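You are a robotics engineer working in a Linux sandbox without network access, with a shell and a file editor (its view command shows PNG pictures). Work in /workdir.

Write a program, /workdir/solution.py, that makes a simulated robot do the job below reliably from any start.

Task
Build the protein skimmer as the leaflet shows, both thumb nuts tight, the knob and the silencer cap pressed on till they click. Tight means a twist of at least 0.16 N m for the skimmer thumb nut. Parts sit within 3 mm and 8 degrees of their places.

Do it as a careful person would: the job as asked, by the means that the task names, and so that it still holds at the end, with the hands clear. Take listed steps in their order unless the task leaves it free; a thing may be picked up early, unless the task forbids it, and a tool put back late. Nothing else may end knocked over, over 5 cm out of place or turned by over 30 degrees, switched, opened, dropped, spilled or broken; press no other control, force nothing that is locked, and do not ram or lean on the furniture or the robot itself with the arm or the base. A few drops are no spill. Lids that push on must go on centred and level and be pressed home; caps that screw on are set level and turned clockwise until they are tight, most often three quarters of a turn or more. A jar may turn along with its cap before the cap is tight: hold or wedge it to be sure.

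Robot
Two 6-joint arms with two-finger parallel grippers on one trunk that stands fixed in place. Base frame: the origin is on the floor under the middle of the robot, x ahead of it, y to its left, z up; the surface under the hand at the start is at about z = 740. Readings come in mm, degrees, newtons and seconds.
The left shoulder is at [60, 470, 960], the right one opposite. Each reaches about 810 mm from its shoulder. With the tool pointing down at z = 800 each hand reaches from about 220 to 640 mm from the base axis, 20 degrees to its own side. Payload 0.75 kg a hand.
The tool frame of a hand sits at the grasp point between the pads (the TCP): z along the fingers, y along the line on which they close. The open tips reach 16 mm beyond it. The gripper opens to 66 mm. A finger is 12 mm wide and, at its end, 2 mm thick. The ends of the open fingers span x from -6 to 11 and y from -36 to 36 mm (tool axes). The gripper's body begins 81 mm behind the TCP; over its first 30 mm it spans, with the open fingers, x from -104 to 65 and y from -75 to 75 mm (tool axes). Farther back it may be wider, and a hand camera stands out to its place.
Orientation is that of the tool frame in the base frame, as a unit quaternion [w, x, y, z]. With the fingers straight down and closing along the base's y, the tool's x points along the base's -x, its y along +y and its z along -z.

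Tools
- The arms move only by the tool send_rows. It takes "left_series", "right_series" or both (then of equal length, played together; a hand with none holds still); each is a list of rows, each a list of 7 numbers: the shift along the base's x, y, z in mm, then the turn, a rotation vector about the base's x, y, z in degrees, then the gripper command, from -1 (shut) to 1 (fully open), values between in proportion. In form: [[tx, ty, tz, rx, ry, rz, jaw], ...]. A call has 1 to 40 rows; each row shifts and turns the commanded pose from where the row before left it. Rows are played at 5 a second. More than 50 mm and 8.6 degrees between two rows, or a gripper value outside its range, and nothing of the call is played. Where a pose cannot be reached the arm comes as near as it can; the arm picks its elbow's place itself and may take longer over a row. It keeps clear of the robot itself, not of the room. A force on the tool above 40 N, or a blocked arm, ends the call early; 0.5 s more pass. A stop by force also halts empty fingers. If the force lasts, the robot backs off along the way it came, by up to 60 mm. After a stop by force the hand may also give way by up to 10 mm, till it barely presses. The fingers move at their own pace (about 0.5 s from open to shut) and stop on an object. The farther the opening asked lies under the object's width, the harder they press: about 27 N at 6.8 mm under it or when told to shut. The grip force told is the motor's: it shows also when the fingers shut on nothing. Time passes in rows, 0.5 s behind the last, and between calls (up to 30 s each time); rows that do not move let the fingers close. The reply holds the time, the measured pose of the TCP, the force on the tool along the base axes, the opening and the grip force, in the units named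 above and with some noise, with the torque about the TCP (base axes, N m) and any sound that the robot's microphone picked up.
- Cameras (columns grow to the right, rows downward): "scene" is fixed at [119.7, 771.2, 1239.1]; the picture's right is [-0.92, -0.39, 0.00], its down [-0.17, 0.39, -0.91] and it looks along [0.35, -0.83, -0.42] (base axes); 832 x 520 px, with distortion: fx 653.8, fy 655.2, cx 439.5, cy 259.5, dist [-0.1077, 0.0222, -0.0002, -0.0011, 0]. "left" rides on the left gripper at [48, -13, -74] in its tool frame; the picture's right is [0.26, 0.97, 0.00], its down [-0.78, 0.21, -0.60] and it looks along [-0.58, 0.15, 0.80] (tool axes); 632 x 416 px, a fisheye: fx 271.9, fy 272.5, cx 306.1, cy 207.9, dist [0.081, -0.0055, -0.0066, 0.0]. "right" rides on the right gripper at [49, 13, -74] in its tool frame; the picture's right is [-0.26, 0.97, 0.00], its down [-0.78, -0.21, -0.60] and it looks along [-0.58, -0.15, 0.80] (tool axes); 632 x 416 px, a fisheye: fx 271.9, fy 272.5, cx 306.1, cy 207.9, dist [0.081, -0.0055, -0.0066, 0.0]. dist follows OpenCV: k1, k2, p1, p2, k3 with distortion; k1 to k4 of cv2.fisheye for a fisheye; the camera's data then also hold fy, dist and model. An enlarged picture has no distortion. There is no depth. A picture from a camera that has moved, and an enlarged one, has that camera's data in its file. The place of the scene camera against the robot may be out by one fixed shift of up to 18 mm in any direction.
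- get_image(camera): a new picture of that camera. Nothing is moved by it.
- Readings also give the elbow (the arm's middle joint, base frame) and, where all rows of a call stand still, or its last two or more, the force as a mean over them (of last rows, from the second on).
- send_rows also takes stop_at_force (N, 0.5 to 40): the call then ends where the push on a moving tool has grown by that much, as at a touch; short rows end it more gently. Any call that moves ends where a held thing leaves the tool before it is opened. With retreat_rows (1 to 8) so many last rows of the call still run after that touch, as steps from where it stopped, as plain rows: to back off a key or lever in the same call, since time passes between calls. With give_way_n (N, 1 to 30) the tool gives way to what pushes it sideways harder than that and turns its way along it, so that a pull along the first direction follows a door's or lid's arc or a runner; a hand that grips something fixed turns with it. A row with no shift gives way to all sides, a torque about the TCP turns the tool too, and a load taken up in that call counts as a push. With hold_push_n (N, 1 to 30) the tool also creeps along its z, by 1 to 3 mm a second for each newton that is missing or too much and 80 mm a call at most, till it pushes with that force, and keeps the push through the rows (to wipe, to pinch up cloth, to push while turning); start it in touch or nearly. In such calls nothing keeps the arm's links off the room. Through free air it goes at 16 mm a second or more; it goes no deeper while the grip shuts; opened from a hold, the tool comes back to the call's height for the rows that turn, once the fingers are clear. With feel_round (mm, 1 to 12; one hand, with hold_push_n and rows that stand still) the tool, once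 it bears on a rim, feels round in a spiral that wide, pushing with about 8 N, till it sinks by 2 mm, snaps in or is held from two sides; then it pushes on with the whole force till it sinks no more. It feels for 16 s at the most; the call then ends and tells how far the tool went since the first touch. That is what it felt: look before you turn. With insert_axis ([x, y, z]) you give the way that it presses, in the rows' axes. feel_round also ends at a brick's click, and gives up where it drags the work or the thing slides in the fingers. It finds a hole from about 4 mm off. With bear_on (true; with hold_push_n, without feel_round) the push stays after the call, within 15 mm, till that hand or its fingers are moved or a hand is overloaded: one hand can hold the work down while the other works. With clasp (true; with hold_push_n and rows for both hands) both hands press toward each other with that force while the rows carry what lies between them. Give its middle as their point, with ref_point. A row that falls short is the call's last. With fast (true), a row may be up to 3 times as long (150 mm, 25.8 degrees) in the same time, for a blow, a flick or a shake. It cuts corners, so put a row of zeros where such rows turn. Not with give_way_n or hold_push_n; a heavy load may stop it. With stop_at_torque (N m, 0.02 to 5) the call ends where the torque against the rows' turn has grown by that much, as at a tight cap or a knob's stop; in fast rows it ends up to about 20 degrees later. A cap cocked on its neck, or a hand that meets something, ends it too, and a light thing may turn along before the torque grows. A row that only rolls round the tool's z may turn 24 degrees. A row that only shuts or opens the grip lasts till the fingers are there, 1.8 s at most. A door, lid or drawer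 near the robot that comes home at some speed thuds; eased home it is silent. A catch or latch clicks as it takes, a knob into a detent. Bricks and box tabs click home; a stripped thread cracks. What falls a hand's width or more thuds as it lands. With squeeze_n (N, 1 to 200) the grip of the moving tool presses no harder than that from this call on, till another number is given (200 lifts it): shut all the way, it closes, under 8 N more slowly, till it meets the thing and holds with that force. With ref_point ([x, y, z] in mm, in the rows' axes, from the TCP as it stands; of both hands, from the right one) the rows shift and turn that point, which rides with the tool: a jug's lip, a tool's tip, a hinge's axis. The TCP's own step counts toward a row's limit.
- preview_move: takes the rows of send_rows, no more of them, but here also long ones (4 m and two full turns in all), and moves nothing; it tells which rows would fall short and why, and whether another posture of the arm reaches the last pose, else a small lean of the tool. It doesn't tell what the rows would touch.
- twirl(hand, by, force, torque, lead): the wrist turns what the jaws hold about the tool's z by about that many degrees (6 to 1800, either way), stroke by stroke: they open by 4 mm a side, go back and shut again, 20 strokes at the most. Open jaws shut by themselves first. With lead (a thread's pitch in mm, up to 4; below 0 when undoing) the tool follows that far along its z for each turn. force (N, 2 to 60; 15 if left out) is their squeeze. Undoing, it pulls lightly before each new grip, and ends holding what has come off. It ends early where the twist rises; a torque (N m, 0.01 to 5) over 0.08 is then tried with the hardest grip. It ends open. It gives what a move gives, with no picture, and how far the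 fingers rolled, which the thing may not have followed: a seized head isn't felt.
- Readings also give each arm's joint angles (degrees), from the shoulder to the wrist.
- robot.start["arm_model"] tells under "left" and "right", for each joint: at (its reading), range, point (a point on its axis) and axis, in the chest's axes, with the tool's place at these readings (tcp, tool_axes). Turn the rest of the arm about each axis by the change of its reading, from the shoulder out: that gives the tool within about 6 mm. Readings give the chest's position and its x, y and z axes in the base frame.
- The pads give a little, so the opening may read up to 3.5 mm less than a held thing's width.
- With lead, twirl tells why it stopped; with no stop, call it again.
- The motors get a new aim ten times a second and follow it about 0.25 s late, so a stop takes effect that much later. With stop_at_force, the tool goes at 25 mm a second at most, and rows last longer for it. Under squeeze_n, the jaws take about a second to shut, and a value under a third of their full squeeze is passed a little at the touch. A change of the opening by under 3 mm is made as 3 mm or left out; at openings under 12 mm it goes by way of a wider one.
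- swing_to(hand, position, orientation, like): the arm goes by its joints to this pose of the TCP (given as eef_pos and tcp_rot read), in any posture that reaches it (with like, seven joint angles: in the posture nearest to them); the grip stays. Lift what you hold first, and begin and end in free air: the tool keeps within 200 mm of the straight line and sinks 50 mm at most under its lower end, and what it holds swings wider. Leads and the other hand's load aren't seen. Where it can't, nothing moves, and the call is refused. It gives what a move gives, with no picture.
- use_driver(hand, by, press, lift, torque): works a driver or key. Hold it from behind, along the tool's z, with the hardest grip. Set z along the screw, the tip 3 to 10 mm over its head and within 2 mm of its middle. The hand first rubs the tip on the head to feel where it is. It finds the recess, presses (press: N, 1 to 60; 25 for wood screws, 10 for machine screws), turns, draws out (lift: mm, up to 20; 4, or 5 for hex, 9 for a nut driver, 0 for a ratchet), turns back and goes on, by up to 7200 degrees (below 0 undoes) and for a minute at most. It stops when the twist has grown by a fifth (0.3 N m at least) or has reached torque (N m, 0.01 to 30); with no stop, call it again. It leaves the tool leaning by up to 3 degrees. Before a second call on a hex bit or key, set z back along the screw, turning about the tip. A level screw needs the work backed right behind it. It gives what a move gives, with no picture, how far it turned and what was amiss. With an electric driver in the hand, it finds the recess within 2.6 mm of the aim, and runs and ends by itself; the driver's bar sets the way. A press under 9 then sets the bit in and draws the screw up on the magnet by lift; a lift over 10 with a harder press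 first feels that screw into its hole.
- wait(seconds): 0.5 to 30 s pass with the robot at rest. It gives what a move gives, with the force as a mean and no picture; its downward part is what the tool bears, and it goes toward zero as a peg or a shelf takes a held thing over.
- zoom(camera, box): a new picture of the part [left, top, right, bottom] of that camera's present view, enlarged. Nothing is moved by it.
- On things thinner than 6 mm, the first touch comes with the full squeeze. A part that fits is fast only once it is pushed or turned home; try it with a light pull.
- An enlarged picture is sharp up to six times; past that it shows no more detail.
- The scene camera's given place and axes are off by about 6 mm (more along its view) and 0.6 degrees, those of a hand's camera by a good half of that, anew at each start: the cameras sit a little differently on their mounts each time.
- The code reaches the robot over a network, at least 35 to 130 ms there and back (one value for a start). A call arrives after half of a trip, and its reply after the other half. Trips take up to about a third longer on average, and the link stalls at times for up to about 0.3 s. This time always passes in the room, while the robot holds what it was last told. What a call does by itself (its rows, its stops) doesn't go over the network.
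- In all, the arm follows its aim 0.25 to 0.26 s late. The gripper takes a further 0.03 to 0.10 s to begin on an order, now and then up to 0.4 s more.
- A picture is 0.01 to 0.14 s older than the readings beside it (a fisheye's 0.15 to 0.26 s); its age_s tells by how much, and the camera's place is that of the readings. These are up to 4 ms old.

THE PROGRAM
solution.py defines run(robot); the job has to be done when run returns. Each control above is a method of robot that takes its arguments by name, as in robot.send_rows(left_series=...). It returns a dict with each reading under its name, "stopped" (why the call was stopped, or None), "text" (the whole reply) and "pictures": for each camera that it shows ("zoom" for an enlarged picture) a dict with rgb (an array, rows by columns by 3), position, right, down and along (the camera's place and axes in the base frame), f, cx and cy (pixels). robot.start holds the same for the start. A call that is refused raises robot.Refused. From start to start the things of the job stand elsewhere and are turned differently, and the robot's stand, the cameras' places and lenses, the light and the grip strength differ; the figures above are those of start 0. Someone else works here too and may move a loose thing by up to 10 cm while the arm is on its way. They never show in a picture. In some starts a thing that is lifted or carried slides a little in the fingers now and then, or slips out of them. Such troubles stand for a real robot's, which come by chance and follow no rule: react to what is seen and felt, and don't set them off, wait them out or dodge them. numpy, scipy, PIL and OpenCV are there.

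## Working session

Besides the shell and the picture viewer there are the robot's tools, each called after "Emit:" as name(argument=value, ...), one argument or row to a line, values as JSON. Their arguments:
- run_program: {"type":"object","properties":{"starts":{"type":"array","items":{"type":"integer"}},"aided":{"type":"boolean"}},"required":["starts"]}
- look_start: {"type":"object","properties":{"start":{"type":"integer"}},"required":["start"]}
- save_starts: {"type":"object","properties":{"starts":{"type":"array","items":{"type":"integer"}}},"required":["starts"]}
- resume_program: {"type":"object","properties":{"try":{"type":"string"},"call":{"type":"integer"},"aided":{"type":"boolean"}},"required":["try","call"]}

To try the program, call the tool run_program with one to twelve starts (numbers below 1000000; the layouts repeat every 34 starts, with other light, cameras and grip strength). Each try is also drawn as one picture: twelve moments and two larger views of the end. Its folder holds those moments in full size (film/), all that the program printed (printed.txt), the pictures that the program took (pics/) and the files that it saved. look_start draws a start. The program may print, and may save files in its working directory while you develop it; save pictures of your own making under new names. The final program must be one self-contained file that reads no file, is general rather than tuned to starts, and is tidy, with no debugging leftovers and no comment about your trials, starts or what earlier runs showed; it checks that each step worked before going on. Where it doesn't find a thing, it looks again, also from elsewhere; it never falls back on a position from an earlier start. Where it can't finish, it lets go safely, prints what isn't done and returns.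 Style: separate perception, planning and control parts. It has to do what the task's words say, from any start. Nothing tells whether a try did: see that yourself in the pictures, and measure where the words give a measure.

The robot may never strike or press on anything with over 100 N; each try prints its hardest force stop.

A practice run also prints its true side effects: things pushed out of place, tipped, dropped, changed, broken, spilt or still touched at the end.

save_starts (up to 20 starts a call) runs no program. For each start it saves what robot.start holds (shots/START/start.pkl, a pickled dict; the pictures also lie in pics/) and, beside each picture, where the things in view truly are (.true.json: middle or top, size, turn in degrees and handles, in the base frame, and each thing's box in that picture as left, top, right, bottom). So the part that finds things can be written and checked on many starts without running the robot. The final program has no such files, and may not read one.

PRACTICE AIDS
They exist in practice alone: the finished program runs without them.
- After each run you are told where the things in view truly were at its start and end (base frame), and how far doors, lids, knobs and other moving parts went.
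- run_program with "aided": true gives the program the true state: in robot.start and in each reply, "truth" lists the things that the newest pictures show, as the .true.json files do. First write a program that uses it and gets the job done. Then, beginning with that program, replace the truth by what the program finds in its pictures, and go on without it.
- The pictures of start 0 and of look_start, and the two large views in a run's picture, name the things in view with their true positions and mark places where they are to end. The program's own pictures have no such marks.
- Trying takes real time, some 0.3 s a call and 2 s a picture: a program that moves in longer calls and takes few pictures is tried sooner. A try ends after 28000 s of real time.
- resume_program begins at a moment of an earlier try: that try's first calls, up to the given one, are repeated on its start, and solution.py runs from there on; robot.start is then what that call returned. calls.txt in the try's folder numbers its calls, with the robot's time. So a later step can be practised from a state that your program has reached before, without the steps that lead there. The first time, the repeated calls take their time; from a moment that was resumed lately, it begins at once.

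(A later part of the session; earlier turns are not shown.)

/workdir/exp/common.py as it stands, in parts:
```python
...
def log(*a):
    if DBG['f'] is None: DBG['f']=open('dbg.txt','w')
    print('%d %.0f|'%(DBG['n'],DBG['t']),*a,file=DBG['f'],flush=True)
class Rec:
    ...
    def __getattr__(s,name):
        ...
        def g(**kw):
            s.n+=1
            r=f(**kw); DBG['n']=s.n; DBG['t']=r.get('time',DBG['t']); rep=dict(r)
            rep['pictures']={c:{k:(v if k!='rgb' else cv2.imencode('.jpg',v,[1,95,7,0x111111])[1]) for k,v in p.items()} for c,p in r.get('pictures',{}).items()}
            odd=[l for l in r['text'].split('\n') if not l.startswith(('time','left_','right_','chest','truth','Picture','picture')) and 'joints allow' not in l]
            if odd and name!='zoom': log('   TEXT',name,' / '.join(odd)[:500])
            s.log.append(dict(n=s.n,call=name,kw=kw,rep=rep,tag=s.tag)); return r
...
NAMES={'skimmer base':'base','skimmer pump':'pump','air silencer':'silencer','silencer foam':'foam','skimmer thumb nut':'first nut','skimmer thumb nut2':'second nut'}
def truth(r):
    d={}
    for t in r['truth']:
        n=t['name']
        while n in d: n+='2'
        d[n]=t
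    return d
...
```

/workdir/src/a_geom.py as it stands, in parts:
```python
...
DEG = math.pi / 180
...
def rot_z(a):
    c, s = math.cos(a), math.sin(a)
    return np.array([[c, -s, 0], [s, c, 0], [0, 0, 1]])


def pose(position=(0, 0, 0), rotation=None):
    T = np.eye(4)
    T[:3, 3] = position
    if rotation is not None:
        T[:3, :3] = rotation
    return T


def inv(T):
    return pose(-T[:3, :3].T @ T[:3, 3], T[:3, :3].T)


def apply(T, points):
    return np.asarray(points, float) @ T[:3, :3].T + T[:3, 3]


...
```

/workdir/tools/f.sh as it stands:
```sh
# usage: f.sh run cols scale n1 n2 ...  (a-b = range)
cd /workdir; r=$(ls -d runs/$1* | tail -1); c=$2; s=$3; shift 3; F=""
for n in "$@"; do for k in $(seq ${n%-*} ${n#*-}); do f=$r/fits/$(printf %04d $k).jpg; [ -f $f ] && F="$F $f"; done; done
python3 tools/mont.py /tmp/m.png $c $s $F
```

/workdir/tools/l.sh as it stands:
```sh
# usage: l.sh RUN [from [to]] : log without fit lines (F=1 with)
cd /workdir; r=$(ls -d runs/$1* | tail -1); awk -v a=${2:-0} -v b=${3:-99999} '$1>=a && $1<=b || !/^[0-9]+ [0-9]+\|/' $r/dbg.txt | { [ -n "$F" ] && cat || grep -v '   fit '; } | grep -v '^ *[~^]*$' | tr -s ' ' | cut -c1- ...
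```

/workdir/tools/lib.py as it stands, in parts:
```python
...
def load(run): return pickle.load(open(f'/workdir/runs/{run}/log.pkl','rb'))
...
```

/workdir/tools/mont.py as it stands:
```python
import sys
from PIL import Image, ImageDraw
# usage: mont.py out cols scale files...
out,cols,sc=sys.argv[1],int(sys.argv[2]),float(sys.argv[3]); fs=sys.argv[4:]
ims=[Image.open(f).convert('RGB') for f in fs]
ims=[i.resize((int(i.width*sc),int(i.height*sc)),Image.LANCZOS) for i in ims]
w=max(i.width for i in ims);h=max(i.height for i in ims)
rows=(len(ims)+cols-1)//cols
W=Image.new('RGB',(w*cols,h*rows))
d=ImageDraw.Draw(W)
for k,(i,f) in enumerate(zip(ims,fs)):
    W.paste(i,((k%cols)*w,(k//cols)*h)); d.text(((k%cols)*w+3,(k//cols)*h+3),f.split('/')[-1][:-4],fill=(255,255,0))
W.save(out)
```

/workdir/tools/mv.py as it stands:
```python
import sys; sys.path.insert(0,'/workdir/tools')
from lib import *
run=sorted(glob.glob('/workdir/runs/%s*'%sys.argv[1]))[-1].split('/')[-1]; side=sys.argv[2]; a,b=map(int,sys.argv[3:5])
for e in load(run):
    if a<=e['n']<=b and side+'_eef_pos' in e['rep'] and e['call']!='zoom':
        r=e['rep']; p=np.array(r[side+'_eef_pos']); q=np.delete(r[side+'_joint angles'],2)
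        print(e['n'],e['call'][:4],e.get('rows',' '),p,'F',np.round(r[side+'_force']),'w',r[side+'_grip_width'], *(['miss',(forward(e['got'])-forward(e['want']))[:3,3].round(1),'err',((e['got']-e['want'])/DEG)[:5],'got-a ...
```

View /workdir/runs/027_start0/film.png

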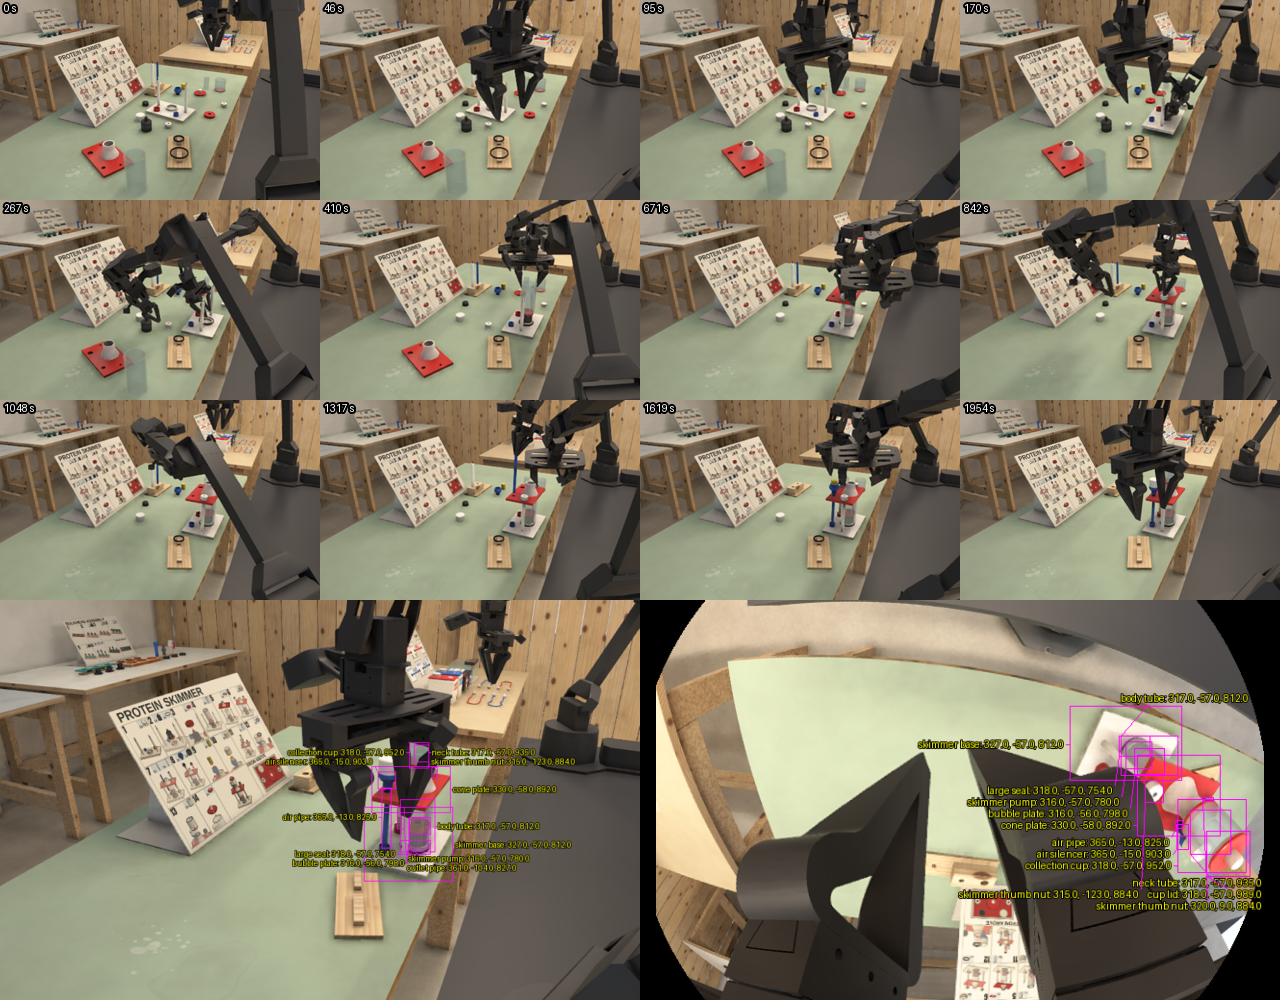

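```bash
cd /workdir; sh tools/l.sh 027_start10 172 200; echo; sh tools/l.sh 027_start0 154 209; sh tools/f.sh 027_start10 4 0.7 170-200
```

```text
174 242| FITTED large seal [-1.14 0.24 9.12] tilt 0.4 False
174 242| push large seal left lean 28
185 258| sink 0.0 [ 0.32 -0.63 8.42] [-3.4 11.3 6. ]
186 259| sink 0.0 [ 1.45 -1.26 5.63] [-1.8 5.2 6.7]
187 261| sink 5.0 [-0.47 -1.37 5.4 ] [-3.1 6.3 9.5]
188 262| sink 10.0 [-4.8 -1.33 4.93] [ 0.7 2.2 16.2]
189 264| sink 15.0 [-4.21 -1.09 5.36] [ 3.9 -4.9 23. ]
190 265| sink 20.0 [-2.82 -0.15 5.55] [ 8. -9.7 28.3]
191 266| sink 25.0 [-2.29 1.46 3.84] [ 9.5 -8.3 29.4]
192 268| sink 25.0 [-2.08 1.36 3.52] [ 4.9 -0.5 33.5]
193 270| TEXT send_rows stops so far: 1, the hardest at 41 N / stopped in row 4 (left hand): the force on the tool passed its limit at 41 N (the readi
194 270| TEXT swing_to stops so far: 1, the hardest at 41 N
194 270| TROUBLE stopped in row 4 (left hand): the force on the tool passed its limit at 41 N (the readings are from after the stop); the commanded po
195 271| TEXT send_rows stops so far: 1, the hardest at 41 N
196 272| TEXT send_rows stops so far: 1, the hardest at 41 N
197 274| TEXT send_rows stops so far: 2, the hardest at 41 N / stopped in row 5 (left hand): the force on the tool passed its limit at 40 N (the readi
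198 275| TEXT swing_to stops so far: 2, the hardest at 41 N
198 275| GAVE UP stopped in row 5 (left hand): the force on the tool passed its limit at 40 N (the readings are from after the stop); the commanded po
199 276| TEXT send_rows stops so far: 2, the hardest at 41 N
200 277| TEXT send_rows stops so far: 2, the hardest at 41 N

154 213| FITTED large seal [-0.62 1.22 9.36] tilt 0.3 False
154 213| push large seal left lean 28
165 230| sink 0.0 [ 0.73 -1.54 8.69] [-4.7 14.2 4.8]
166 231| sink 0.0 [ 0.38 -2.74 5.96] [ 0. -6.1 7.9]
167 232| sink 5.0 [-3.03 -1.7 5.86] [ 4.9 -15.2 -0.3]
168 234| sink 10.0 [-2.62 -1.94 5.06] [ 1.2 5.7 15.3]
169 235| sink 15.0 [-2.05 -1.57 5.72] [ 6. -7. 17.4]
170 237| sink 20.0 [-1.04 -0.86 5.54] [ 8.5 -5.4 26.7]
171 238| sink 25.0 [-0.41 -0.55 5.63] [10.6 -9.3 31.6]
172 240| TEXT send_rows stops so far: 1, the hardest at 40 N / stopped in row 3 (left hand): the force on the tool passed its limit at 40 N (the readi
173 240| TEXT swing_to stops so far: 1, the hardest at 40 N
173 240| TROUBLE stopped in row 3 (left hand): the force on the tool passed its limit at 40 N (the readings are from after the stop); the commanded po
174 241| TEXT send_rows stops so far: 1, the hardest at 40 N
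175 242| TEXT send_rows stops so far: 1, the hardest at 40 N
176 244| TEXT send_rows stops so far: 1, the hardest at 40 N
177 245| TEXT send_rows stops so far: 1, the hardest at 40 N
178 246| TEXT send_rows stops so far: 1, the hardest at 40 N
179 247| TEXT send_rows stops so far: 1, the hardest at 40 N
180 251| TEXT send_rows stops so far: 1, the hardest at 40 N
181 255| TEXT send_rows stops so far: 1, the hardest at 40 N
182 256| TEXT wait stops so far: 1, the hardest at 40 N
184 258| TEXT send_rows stops so far: 1, the hardest at 40 N
185 259| TEXT wait stops so far: 1, the hardest at 40 N
186 259| push large seal right lean -28
187 262| TEXT send_rows stops so far: 1, the hardest at 40 N
188 267| TEXT send_rows stops so far: 1, the hardest at 40 N
189 268| TEXT send_rows stops so far: 1, the hardest at 40 N
190 269| TEXT wait stops so far: 1, the hardest at 40 N
194 272| TEXT send_rows stops so far: 1, the hardest at 40 N
195 272| TEXT send_rows stops so far: 1, the hardest at 40 N
196 273| TEXT send_rows stops so far: 1, the hardest at 40 N
197 274| TEXT send_rows stops so far: 1, the hardest at 40 N
198 275| TEXT send_rows stops so far: 1, the hardest at 40 N
199 276| TEXT send_rows stops so far: 1, the hardest at 40 N
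199 276| sink 0.0 [-0.7 0.24 9.18] [ -9.4 -10.2 8.2]
200 277| TEXT send_rows stops so far: 1, the hardest at 40 N
200 277| sink 5.0 [-0.48 0.04 7.46] [0.1 0.7 8.4]
201 278| TEXT send_rows stops so far: 1, the hardest at 40 N
201 278| sink 5.0 [ 0.14 -0.3 4.66] [ 2.1 4. 10.4]
202 280| TEXT send_rows stops so far: 1, the hardest at 40 N
202 280| sink 5.0 [0.04 0.16 4.07] [-10.4 -10.8 13.1]
203 281| TEXT send_rows stops so far: 1, the hardest at 40 N
203 281| sink 10.0 [ 0.06 -0.08 1.13] [ 4. 8.1 13.5]
204 282| TEXT send_rows stops so far: 1, the hardest at 40 N
205 283| TEXT send_rows stops so far: 1, the hardest at 40 N
206 284| TEXT wait stops so far: 1, the hardest at 40 N
209 284| PUSHED large seal [0.54 0.55 0.36] tilt 0.2 False
209 284| CHECKPOINT 1 pump
209 284| pick pump left lean 10 cost 1.1
```

View /tmp/m.png

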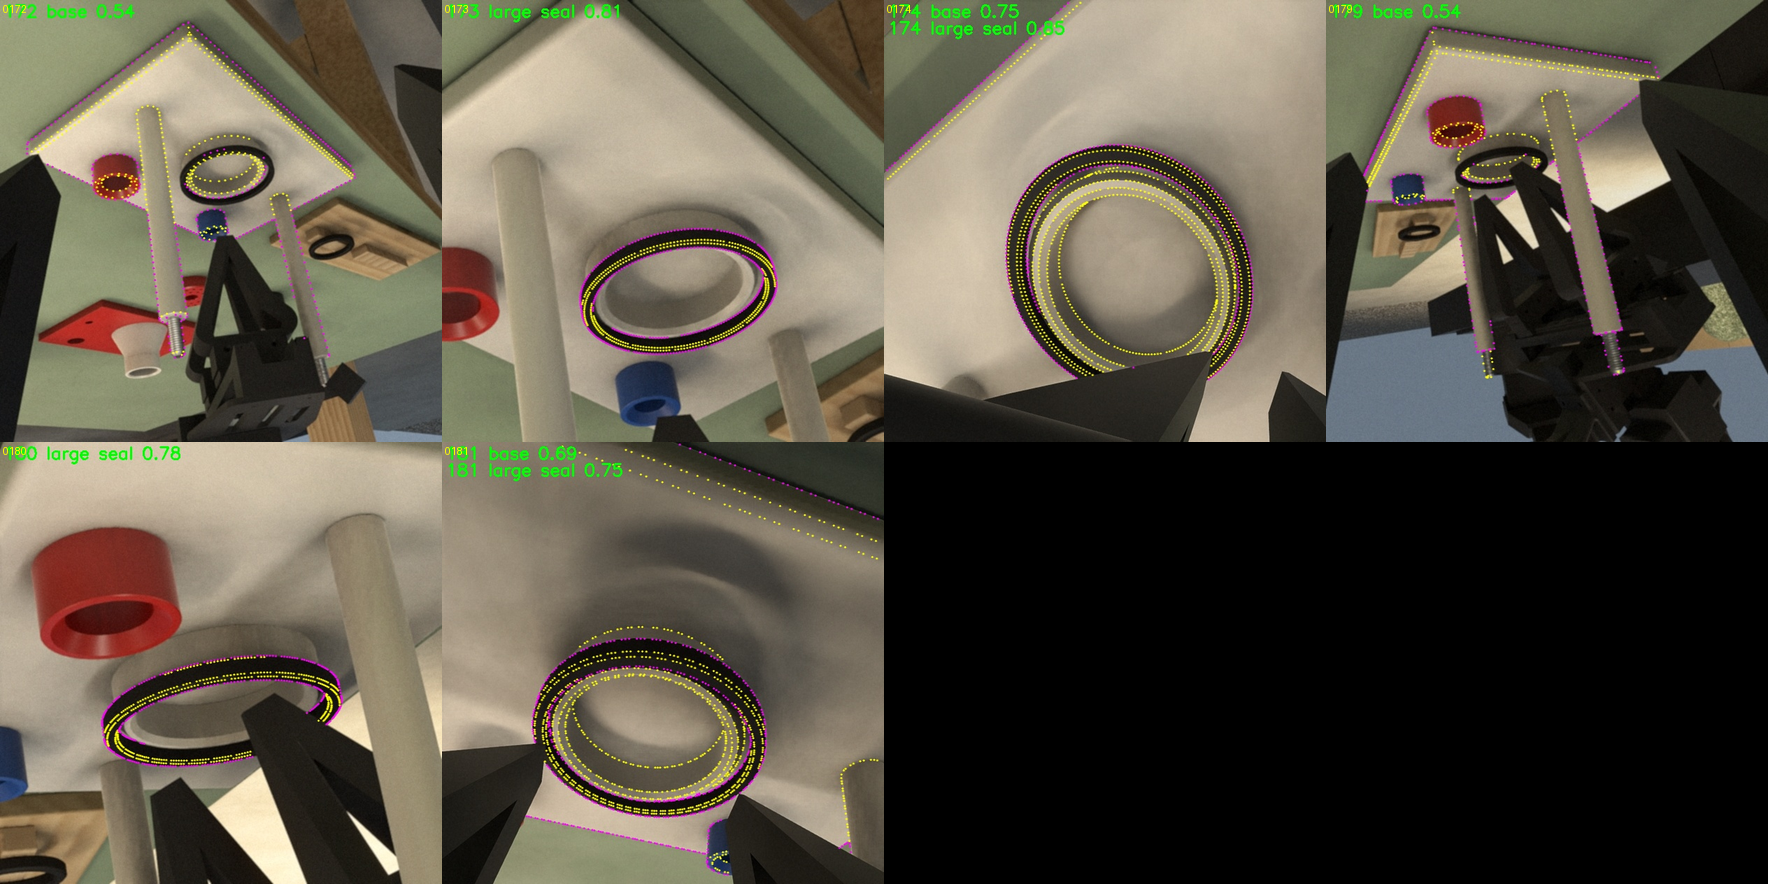

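```bash
cd /workdir; sed -i "s/'Picture','picture'))/'Picture','picture','stops so far'))/" exp/common.py; sed -i "s/| grep -v '^ \*\[~^\]\*\$'/| grep -v 'hardest at [0-9]* N\$' | grep -v '^ *[~^]*\$'/" tools/l.sh
grep -E 'TROUBLE|GAVE|ALL DONE|FITTED|PUSHED|twists|place|pick|push ' runs/027_start5/dbg.txt | tr -s ' ' | cut -c1-130; F=1 sh tools/l.sh 027_start5 935 975
```

```text
85 110| place [335. 0.] -90 from [545.74 36.4 ] -93
85 110| pick body tube left lean 0 cost 0.0
104 149| pick cup lid right lean 0 cost 0.0
125 173| pick second nut right lean 10 cost 0.1
145 198| pick base left lean 28 cost 1.7
164 231| pick large seal left lean 0 cost 2.5
200 274| FITTED large seal [0.41 0.11 9.37] tilt 0.2 False
200 274| push large seal left lean 28
222 297| PUSHED large seal [0.28 0.45 2.11] tilt 3.5 False
222 297| push large seal left lean 28
242 317| PUSHED large seal [0.34 0.42 0.74] tilt 1.1 False
242 317| pick pump left lean 0 cost 0.6
288 367| FITTED pump [ 0.53 -0.08 0.05] tilt 0.2 False
288 367| pick bubble plate left lean 0 cost 0.1
330 415| FITTED bubble plate [0.68 0.03 0.96] tilt 0.4 False
330 415| pick body tube left lean 0 cost 0.0
420 494| FITTED body tube [ 0.08 -0.29 0.23] tilt 0.1 False
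420 494| pick cone plate left lean 10 cost 0.1
522 588| FITTED cone plate [-0.67 -1. 0.35] tilt 0.5 False
522 588| pick first nut left lean 0 cost 0.1
552 625| FITTED first nut [-0.12 0.38 5.66] tilt 0.3 False
657 856| twists [0.37 0.44] 23.6
663 860| pick second nut right lean 0 cost 0.1
701 907| FITTED second nut [-0.28 -0.45 6.27] tilt 0.1 False
821 1147| twists [0.37 0.4 ] 23.2
827 1150| pick air pipe right lean 28 cost 1.3
888 1218| FITTED air pipe [-0.66 -0.25 8.63] tilt 0.4 False
888 1218| push air pipe left lean 0
914 1249| PUSHED air pipe [-0.43 -0.12 3.25] tilt 0.2 False
914 1249| push air pipe left lean 0
934 1268| PUSHED air pipe [-3.44 0.45 2.58] tilt 0.6 False
934 1268| pick air pipe left lean 10 cost 0.2
946 1281| TROUBLE the air pipe is not seen in the fingers
966 1313| GAVE UP the skimmer is not found
937 1272| fit left air pipe q0.61 n220 [ 1.7 1.6 0.2 0.6 -0.6 -0.2]
942 1277| at [ 0.29 0.13 0.46 -0.08 -0.14 0.29]
943 1278| width 8.4
946 1281| fit left air pipe q0.29 n294 [ 2.5 13.3 1.6 5.6 -0.9 -0.3]
946 1281| TROUBLE the air pipe is not seen in the fingers
954 1292| fit left cone plate q0.38 n108 [ 57.5 -14.6 -0. 0. -0. -12.6]
957 1297| fit left cone plate q0.27 n232 [-22. 13.3 0.1 -0. -0. 9.6]
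960 1304| fit left cone plate q0.23 n202 [-14.4 20.1 -0. -0. 0. -33.7]
963 1309| fit left cone plate q0.14 n138 [ 15.9 -37.8 0.1 -0. -0. 24.7]
966 1313| fit left cone plate q0.11 n66 [ 36. -92.1 0. -0. 0. -23.6]
966 1313| GAVE UP the skimmer is not found
```

```bash
cd /workdir; F=1 sh tools/l.sh 027_start5 872 934; sh tools/f.sh 027_start5 5 0.6 912-934
```

```text
873 1204| fit left base q0.51 n450 [-0. -0.2 0. -0. -0. -0.1]
874 1204| fit left cone plate q0.89 n450 [ 0.2 0.5 0.2 -0. -0.1 -0.1]
874 1204| fit left air pipe q0.88 n174 [ 0.1 -0.8 -0.2 -0.3 0.1 -0.1]
875 1204| fit right cone plate q0.81 n450 [ 0.5 -0.3 -0.3 0. -0. 0.1]
875 1204| fit right base q0.00 n0 [0. 0. 0. 0. 0. 0.]
875 1204| fit right air pipe q0.69 n157 [ 0.3 -0.4 -1.5 -0.2 -0.2 0.1]
875 1204| measured [-0.35 0.62 11.27] tilt 0.1 F [-0.3 -1.4 5. ]
876 1207| sink 0.0 [-0.28 2.88 11.57] [0.4 1. 8.5]
877 1208| sink 5.0 [-1.32 0.65 11.47] [ 6.6 14.4 6.1]
878 1209| sink 10.0 [-1.32 0.8 11. ] [ 0.5 2.9 11.3]
879 1210| sink 15.0 [-1.8 0.38 10.33] [ 6.9 11.9 15. ]
880 1212| sink 20.0 [-1.91 0.51 9.33] [ 1.2 2.6 16.9]
881 1213| sink 20.0 [-1.79 0.29 8.84] [ 2.9 6.8 21.7]
886 1218| fit left base q0.48 n450 [-0.5 -0.5 0. -0. -0. -0. ]
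887 1218| fit left cone plate q0.90 n450 [ 0.2 0.4 0.1 -0. -0.1 -0.1]
887 1218| fit left air pipe q0.88 n192 [ 1.8 0. -0.9 0.7 0. 0.1]
888 1218| fit right cone plate q0.91 n250 [ 0.4 0.2 0.1 0. -0. 0.1]
888 1218| fit right base q0.00 n0 [0. 0. 0. 0. 0. 0.]
888 1218| fit right air pipe q0.66 n200 [ 0.9 -1.2 -1.1 -0.8 -0.6 0.2]
888 1218| FITTED air pipe [-0.66 -0.25 8.63] tilt 0.4 False
888 1218| push air pipe left lean 0
894 1232| fit right base q0.51 n450 [ 0.1 -0.2 -0.2 -0.1 -0. -0.1]
895 1232| fit right cone plate q0.84 n450 [ 0. 0.3 -0.3 0. -0. -0. ]
895 1232| fit right air pipe q0.64 n178 [ 0.2 0.2 -0. -0. -0.1 1.2]
896 1232| fit left cone plate q0.98 n207 [-0.1 -0.1 0.1 0. -0. 0. ]
896 1232| fit left base q0.57 n112 [-0.2 0.1 0.1 0.1 0. 0. ]
896 1232| fit left air pipe q0.39 n124 [-0.1 0. -1. -0.1 -0.1 -0.3]
902 1239| sink 0.0 [0.75 0.17 7.77] [ 2.9 -3.2 10.1]
903 1240| sink 0.0 [1.59 0.5 7.66] [ 0.5 0.2 12.9]
904 1241| sink 5.0 [1.72 0.37 7.69] [-5.8 9.6 6.6]
905 1242| sink 10.0 [1.68 0.32 7.64] [-2.6 4.9 13.8]
906 1244| sink 15.0 [0.38 0.28 5.07] [ 2.3 -1.5 18.9]
907 1245| sink 15.0 [0.96 0.2 1.87] [ 3.1 -2.9 20. ]
908 1246| sink 15.0 [0.95 0.19 1.58] [ 3.2 -3.6 21.4]
912 1249| fit right base q0.51 n450 [-0.2 0.1 0.4 -0. 0. -0. ]
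913 1249| fit right cone plate q0.85 n450 [ 0.3 -0.2 0.3 0. 0. -0. ]
913 1249| fit right air pipe q0.74 n168 [-0.2 0.7 0.6 -3.2 -0.4 0. ]
914 1249| fit left cone plate q0.97 n211 [ 0.5 -0.6 0.4 0. -0. -0. ]
914 1249| fit left base q0.59 n124 [-0. 0.2 0.1 0.1 -0. 0. ]
914 1249| fit left air pipe q0.57 n192 [-0.1 0.1 -0.8 2.1 0.4 0. ]
914 1249| PUSHED air pipe [-0.43 -0.12 3.25] tilt 0.2 False
914 1249| push air pipe left lean 0
919 1256| fit right base q0.48 n450 [ 0. -0.1 -0.1 -0. -0. -0. ]
920 1256| fit right cone plate q0.82 n450 [ 0. 0.1 -0. 0. -0. 0. ]
920 1256| fit right air pipe q0.68 n177 [-0.1 0.9 -1.5 0.3 0.1 0. ]
921 1256| fit left cone plate q0.98 n206 [ 0.1 0.3 0.3 0. -0. -0. ]
921 1256| fit left base q0.59 n116 [-0.1 0.2 0.2 0.1 -0. 0. ]
921 1256| fit left air pipe q0.44 n118 [-0.2 -0. -0.8 0. -0. 0. ]
924 1260| sink 0.0 [0.95 0.44 1.61] [ 3.9 -5.5 9.8]
925 1261| sink 0.0 [0.99 0.4 1.61] [-5.7 8.4 1.4]
926 1262| sink 5.0 [1. 0.43 1.59] [ 0.4 0.9 10.1]
927 1264| sink 10.0 [1.11 0.38 1.53] [-4.8 8.4 12.4]
928 1265| sink 15.0 [0.28 1.13 1.65] [ 5.8 -6.8 13.9]
932 1268| fit right base q0.50 n450 [ 0. -0.3 0.1 -0. -0. 0. ]
933 1268| fit right cone plate q0.80 n450 [ 0. 0.2 -0.1 0. -0. 0. ]
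933 1268| fit right air pipe q0.73 n171 [-0.2 0.8 0.6 -3.9 -0.8 0. ]
934 1268| fit left cone plate q0.97 n215 [-0. 0.1 0.5 0. -0. -0. ]
934 1268| fit left base q0.57 n125 [-0. 0.2 0.2 0.1 -0. -0. ]
934 1268| fit left air pipe q0.60 n192 [-0.3 3.2 -0.5 3.4 0.4 0. ]
934 1268| PUSHED air pipe [-3.44 0.45 2.58] tilt 0.6 False
934 1268| pick air pipe left lean 10 cost 0.2
```

View /tmp/m.png

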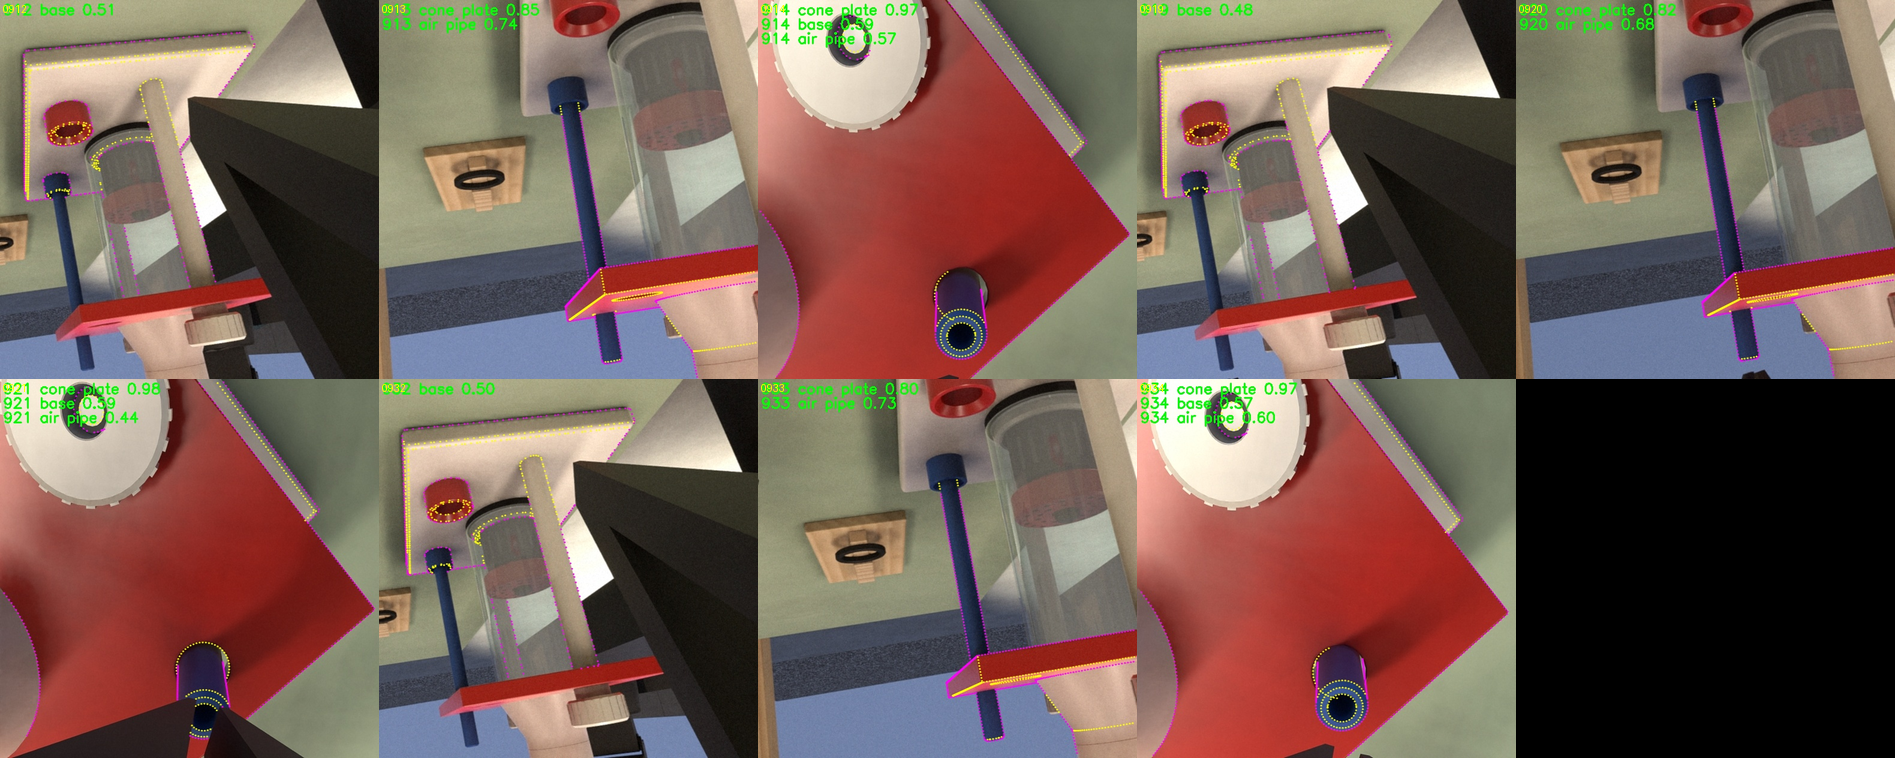

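```bash
cd /workdir; cat > tools/tr.py <<'E'
# usage: tr.py RUN a b name [name..] : truth (relative to base axes) whenever it changes
from lib import *
def truths(run):
    for e in load(run):
        if e['rep'].get('truth'): yield e['n'],{NAMES.get(n,n):t for n,t in truth(e['rep']).items()}
if __name__=='__main__':
    run=sorted(glob.glob('/workdir/runs/'+sys.argv[1]))[-1].split('/')[-1]; last={}; B=None
    for n,T in truths(run):
        if 'base' in T: B=pose([*T['base']['centre'][:2],740],rot_z(T['base']['yaw']*DEG))
        if int(sys.argv[2])<=n<=int(sys.argv[3]):
            for m in sys.argv[4:]:
                if m in T:
                    t=T[m]; v=np.r_[t['centre'][:2] if m=='base' or os.environ.get('A') else apply(inv(B),t['centre'])[:2],np.array(t['foot_top_z'])-740,t['yaw']]
                    if m not in last or np.abs(v-last[m])[:4+(m=='base')].max()>.35: print(n,m,v); last[m]=v
E
python3 tools/tr.py 027_start5 870 940 'air pipe' base;  python3 tools/tr.py 027_start0 900 1380 'air pipe' 'outlet pipe' silencer knob 'silencer cap'| tail -42; A=1 python3 tools/tr.py 027_start1 0 110 foam;  A=1 python3 tools/tr.py 027_start0 0 365 'cone plate'; python3 - <<'E'
import pickle
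L=pickle.load(open('/workdir/runs/027_start0/log.pkl','rb')); print(L[1178]['rep']['truth'][-1],[t['name'] for t in L[1178]['rep']['truth']])
E
```

```text
870 air pipe [-46.78  35.65  23.   168.   -76.  ]
870 base [327.   8.   0. 144. -88.]
871 air pipe [-46.78  35.65  22.   167.   -76.  ]
877 air pipe [-45.78  35.62  22.   167.   -76.  ]
878 air pipe [-45.82  34.62  22.   167.   -76.  ]
879 air pipe [-45.82  34.62  21.   166.   -76.  ]
880 air pipe [-45.78  35.62  20.   165.   -76.  ]
880 base [326.   8.   0. 144. -88.]
882 air pipe [-45.78  35.62  19.   165.   -76.  ]
902 air pipe [-45.75  36.62  19.   164.   -75.  ]
906 air pipe [-45.78  35.62  17.   162.   -76.  ]
907 air pipe [-45.75  36.62  14.   159.   -76.  ]
909 air pipe [-45.75  36.62  13.   159.   -76.  ]
924 air pipe [-45.75  36.62  13.   158.   -76.  ]
925 air pipe [-45.75  36.62  13.   159.   -76.  ]
926 air pipe [-45.75  36.62  13.   158.   -76.  ]
929 air pipe [-46.78  35.65  13.   159.   -76.  ]
977 outlet pipe [ 45.75  36.62  27.   177.   -69.  ]
978 air pipe [-44.3   36.48  12.   157.   -79.  ]
978 outlet pipe [ 45.75  36.62  23.   173.   -69.  ]
979 outlet pipe [ 45.75  36.62  22.   172.   -69.  ]
983 outlet pipe [ 45.75  36.62  20.   170.   -68.  ]
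985 outlet pipe [ 46.75  36.65  18.   168.   -68.  ]
986 outlet pipe [ 46.78  35.65  14.   165.   -68.  ]
987 outlet pipe [ 46.78  35.65  12.   162.   -68.  ]
1002 silencer [ 230.63  215.18    0.     36.   -121.  ]
1003 silencer [ 230.6   216.18   40.     76.   -121.  ]
1006 silencer [ 230.56  217.18   42.     78.   -121.  ]
1007 silencer [-42.3   36.55 171.   207.   -79.  ]
1008 silencer [-43.3   36.51 171.   207.   -79.  ]
1012 silencer [-43.3   36.51 163.   200.   -79.  ]
1013 silencer [-42.27  35.55 155.   192.   -79.  ]
1014 silencer [-41.27  35.58 155.   192.   -79.  ]
1017 air pipe [-45.33  37.44  12.   157.   -78.  ]
1017 silencer [-43.34  37.51 152.   189.   -79.  ]
1018 air pipe [-44.3   36.48  12.   157.   -79.  ]
1018 silencer [-42.3   36.55 148.   184.   -79.  ]
1019 silencer [-42.3   36.55 147.   184.   -79.  ]
1020 silencer [-42.3   36.55 144.   181.   -79.  ]
1022 silencer [-42.3   36.55 145.   181.   -79.  ]
1052 outlet pipe [ 46.75  36.65  12.   162.   -68.  ]
1053 outlet pipe [ 47.75  36.69  12.   162.   -68.  ]
1071 outlet pipe [ 46.75  36.65  12.   162.   -68.  ]
1078 outlet pipe [ 45.78  35.62  12.   162.   -68.  ]
1102 silencer [-42.3   36.55 144.   182.   -79.  ]
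1103 silencer [-42.3   36.55 145.   181.   -79.  ]
1104 silencer [-42.3   36.55 144.   182.   -79.  ]
1105 silencer [-42.3   36.55 145.   181.   -79.  ]
1107 silencer [-42.3   36.55 144.   183.   -79.  ]
1111 silencer [-42.34  37.55 143.   183.   -79.  ]
1112 silencer [-42.34  37.55 144.   181.   -79.  ]
1113 silencer [-43.34  37.51 145.   181.   -78.  ]
1114 silencer [-43.3   36.51 144.   182.   -78.  ]
1116 silencer [-43.3   36.51 145.   181.   -78.  ]
1169 silencer [-43.3   36.51 144.   182.   -78.  ]
1172 silencer [-43.3   36.51 144.   181.   -78.  ]
1173 silencer [-43.3   36.51 145.   182.   -78.  ]
1174 silencer [-43.3   36.51 145.   181.   -78.  ]
1312 air pipe [-45.3   36.44  12.   157.   -78.  ]
0 foam [365. -65.   0.  32. -29.]
86 foam [349.   3.   0.  32. -28.]
87 foam [345.  30.   0.  32. -33.]
0 cone plate [554. 265.   0.  50. -27.]
341 cone plate [542. 353.   0.  50. -26.]
{'name': 'skimmer thumb nut', 'centre': [315.0, -123.0, 884.0], 'size': [25.0, 24.0, 17.0], 'yaw': -59.0, 'tilt': 0, 'foot_top_z': [875.0, 892.0]} ['skimmer base', 'large seal', 'skimmer pump', 'bubble plate', 'body tube', 'cone plate', 'outlet pipe', 'air pipe', 'air silencer', 'silencer foam', 'neck tube', 'small seal', 'collection cup', 'cup lid', 'skimmer thumb nut', 'skimmer thumb nut']
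```

```bash
cd /workdir
sh tools/l.sh 027_start0 440 570; python3 tools/mv.py 027_start0 right 536 546
```

```text
440 565| measured [ 0.47 1.4 23.23] tilt 0.4 F [-5.3 10.7 -1. ]
443 569| aligned [0. 0.] [-0.13 0.66 11.52]
444 570| landed [0.57 0.06 7.65] [ 1.1 -2.5 2.8]
448 571| measured [ 0.14 -0.51 7.62] tilt 2.0 F [ 1.5 -1.8 2.5]
455 585| FITTED first nut [-0.34 0.42 6.4 ] tilt 0.1 False
455 585| screw first nut right
467 610| at [ 0.28 -0.45 0.81 -0.14 -0.19 0.05]
468 611| width 23.1
475 627| nut [-65.97 -9.85 140.63] [332.31 -57.41] -89.7 [0.06 0.12]
484 644| width 23.8
491 656| nut [-66.02 -9.85 139.8 ] [331.66 -57.36] -89.5 [0.06 0.12 0.11]
501 674| width 23.8
508 687| nut [-66.01 -9.8 138.96] [331.36 -57.24] -89.2 [0.06 0.12 0.11 0.15]
516 704| width 23.0
523 717| nut [-66.01 -9.79 138.09] [331.11 -56.77] -89.3 [0.06 0.12 0.11 0.15 0.13]
534 736| width 23.8
541 748| nut [-66.05 -9.78 137.25] [330.91 -56.54] -89.6 [0.06 0.12 0.11 0.15 0.13 0.07]
545 762| TROUBLE the right hand met something
557 779| screw first nut right
566 801| TROUBLE the right hand met something
536 send   [318.9   5.1 903.6] F [ 3.  5. -2.] w 36.7 q [ 60.2  41.2  57.    3.5  81.3 155.2]
537 send 2 [318.2   5.  905.4] F [ -6. -11.  -2.] w 36.7 miss [-0.7 -0.   1.8] err [ 0.04 -0.04 -0.27  0.06  0.44] got-aim [1.38 0.07 0.28]
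538 wait   [318.3   5.1 905.5] F [-5. -9. -1.] w 36.7 q [ 60.2  41.2  56.7   3.6  81.7 155.2]
542 send   [318.6   4.6 900.8] F [ 4.  8. -2.] w 36.7 q [  60.3   41.    58.1    3.    80.2 -141.3]
543 send 44 [318.    3.9 901. ] F [ 1.  1. -3.] w 36.7 miss [ 1.8 -4.  -4.5] err [-0.36 -0.19  1.21 -0.05 -0.66] got-aim [ 1.26  1.63 -0.73]
544 send 1 [318.    5.2 901.1] F [-2. -5. -1.] w 36.7 miss [ 1.7 -2.7 -4.2] err [-0.3  -0.22  1.2   0.01 -0.97] got-aim [ 0.29  2.13 -1.17]
545 send 2 [317.2   4.9 897.3] F [ 7. 13.  0.] w 36.7 miss [-0.8 -0.3 -3.8] err [-0.01  0.01  0.73  0.19 -0.71] got-aim [ 1.43  1.17 -0.79]
546 send 2 [317.2   4.8 897.4] F [ 6. 12.  1.] w 36.7 q [  60.3   40.9   58.9    3.4   79.4 -156.3]
```

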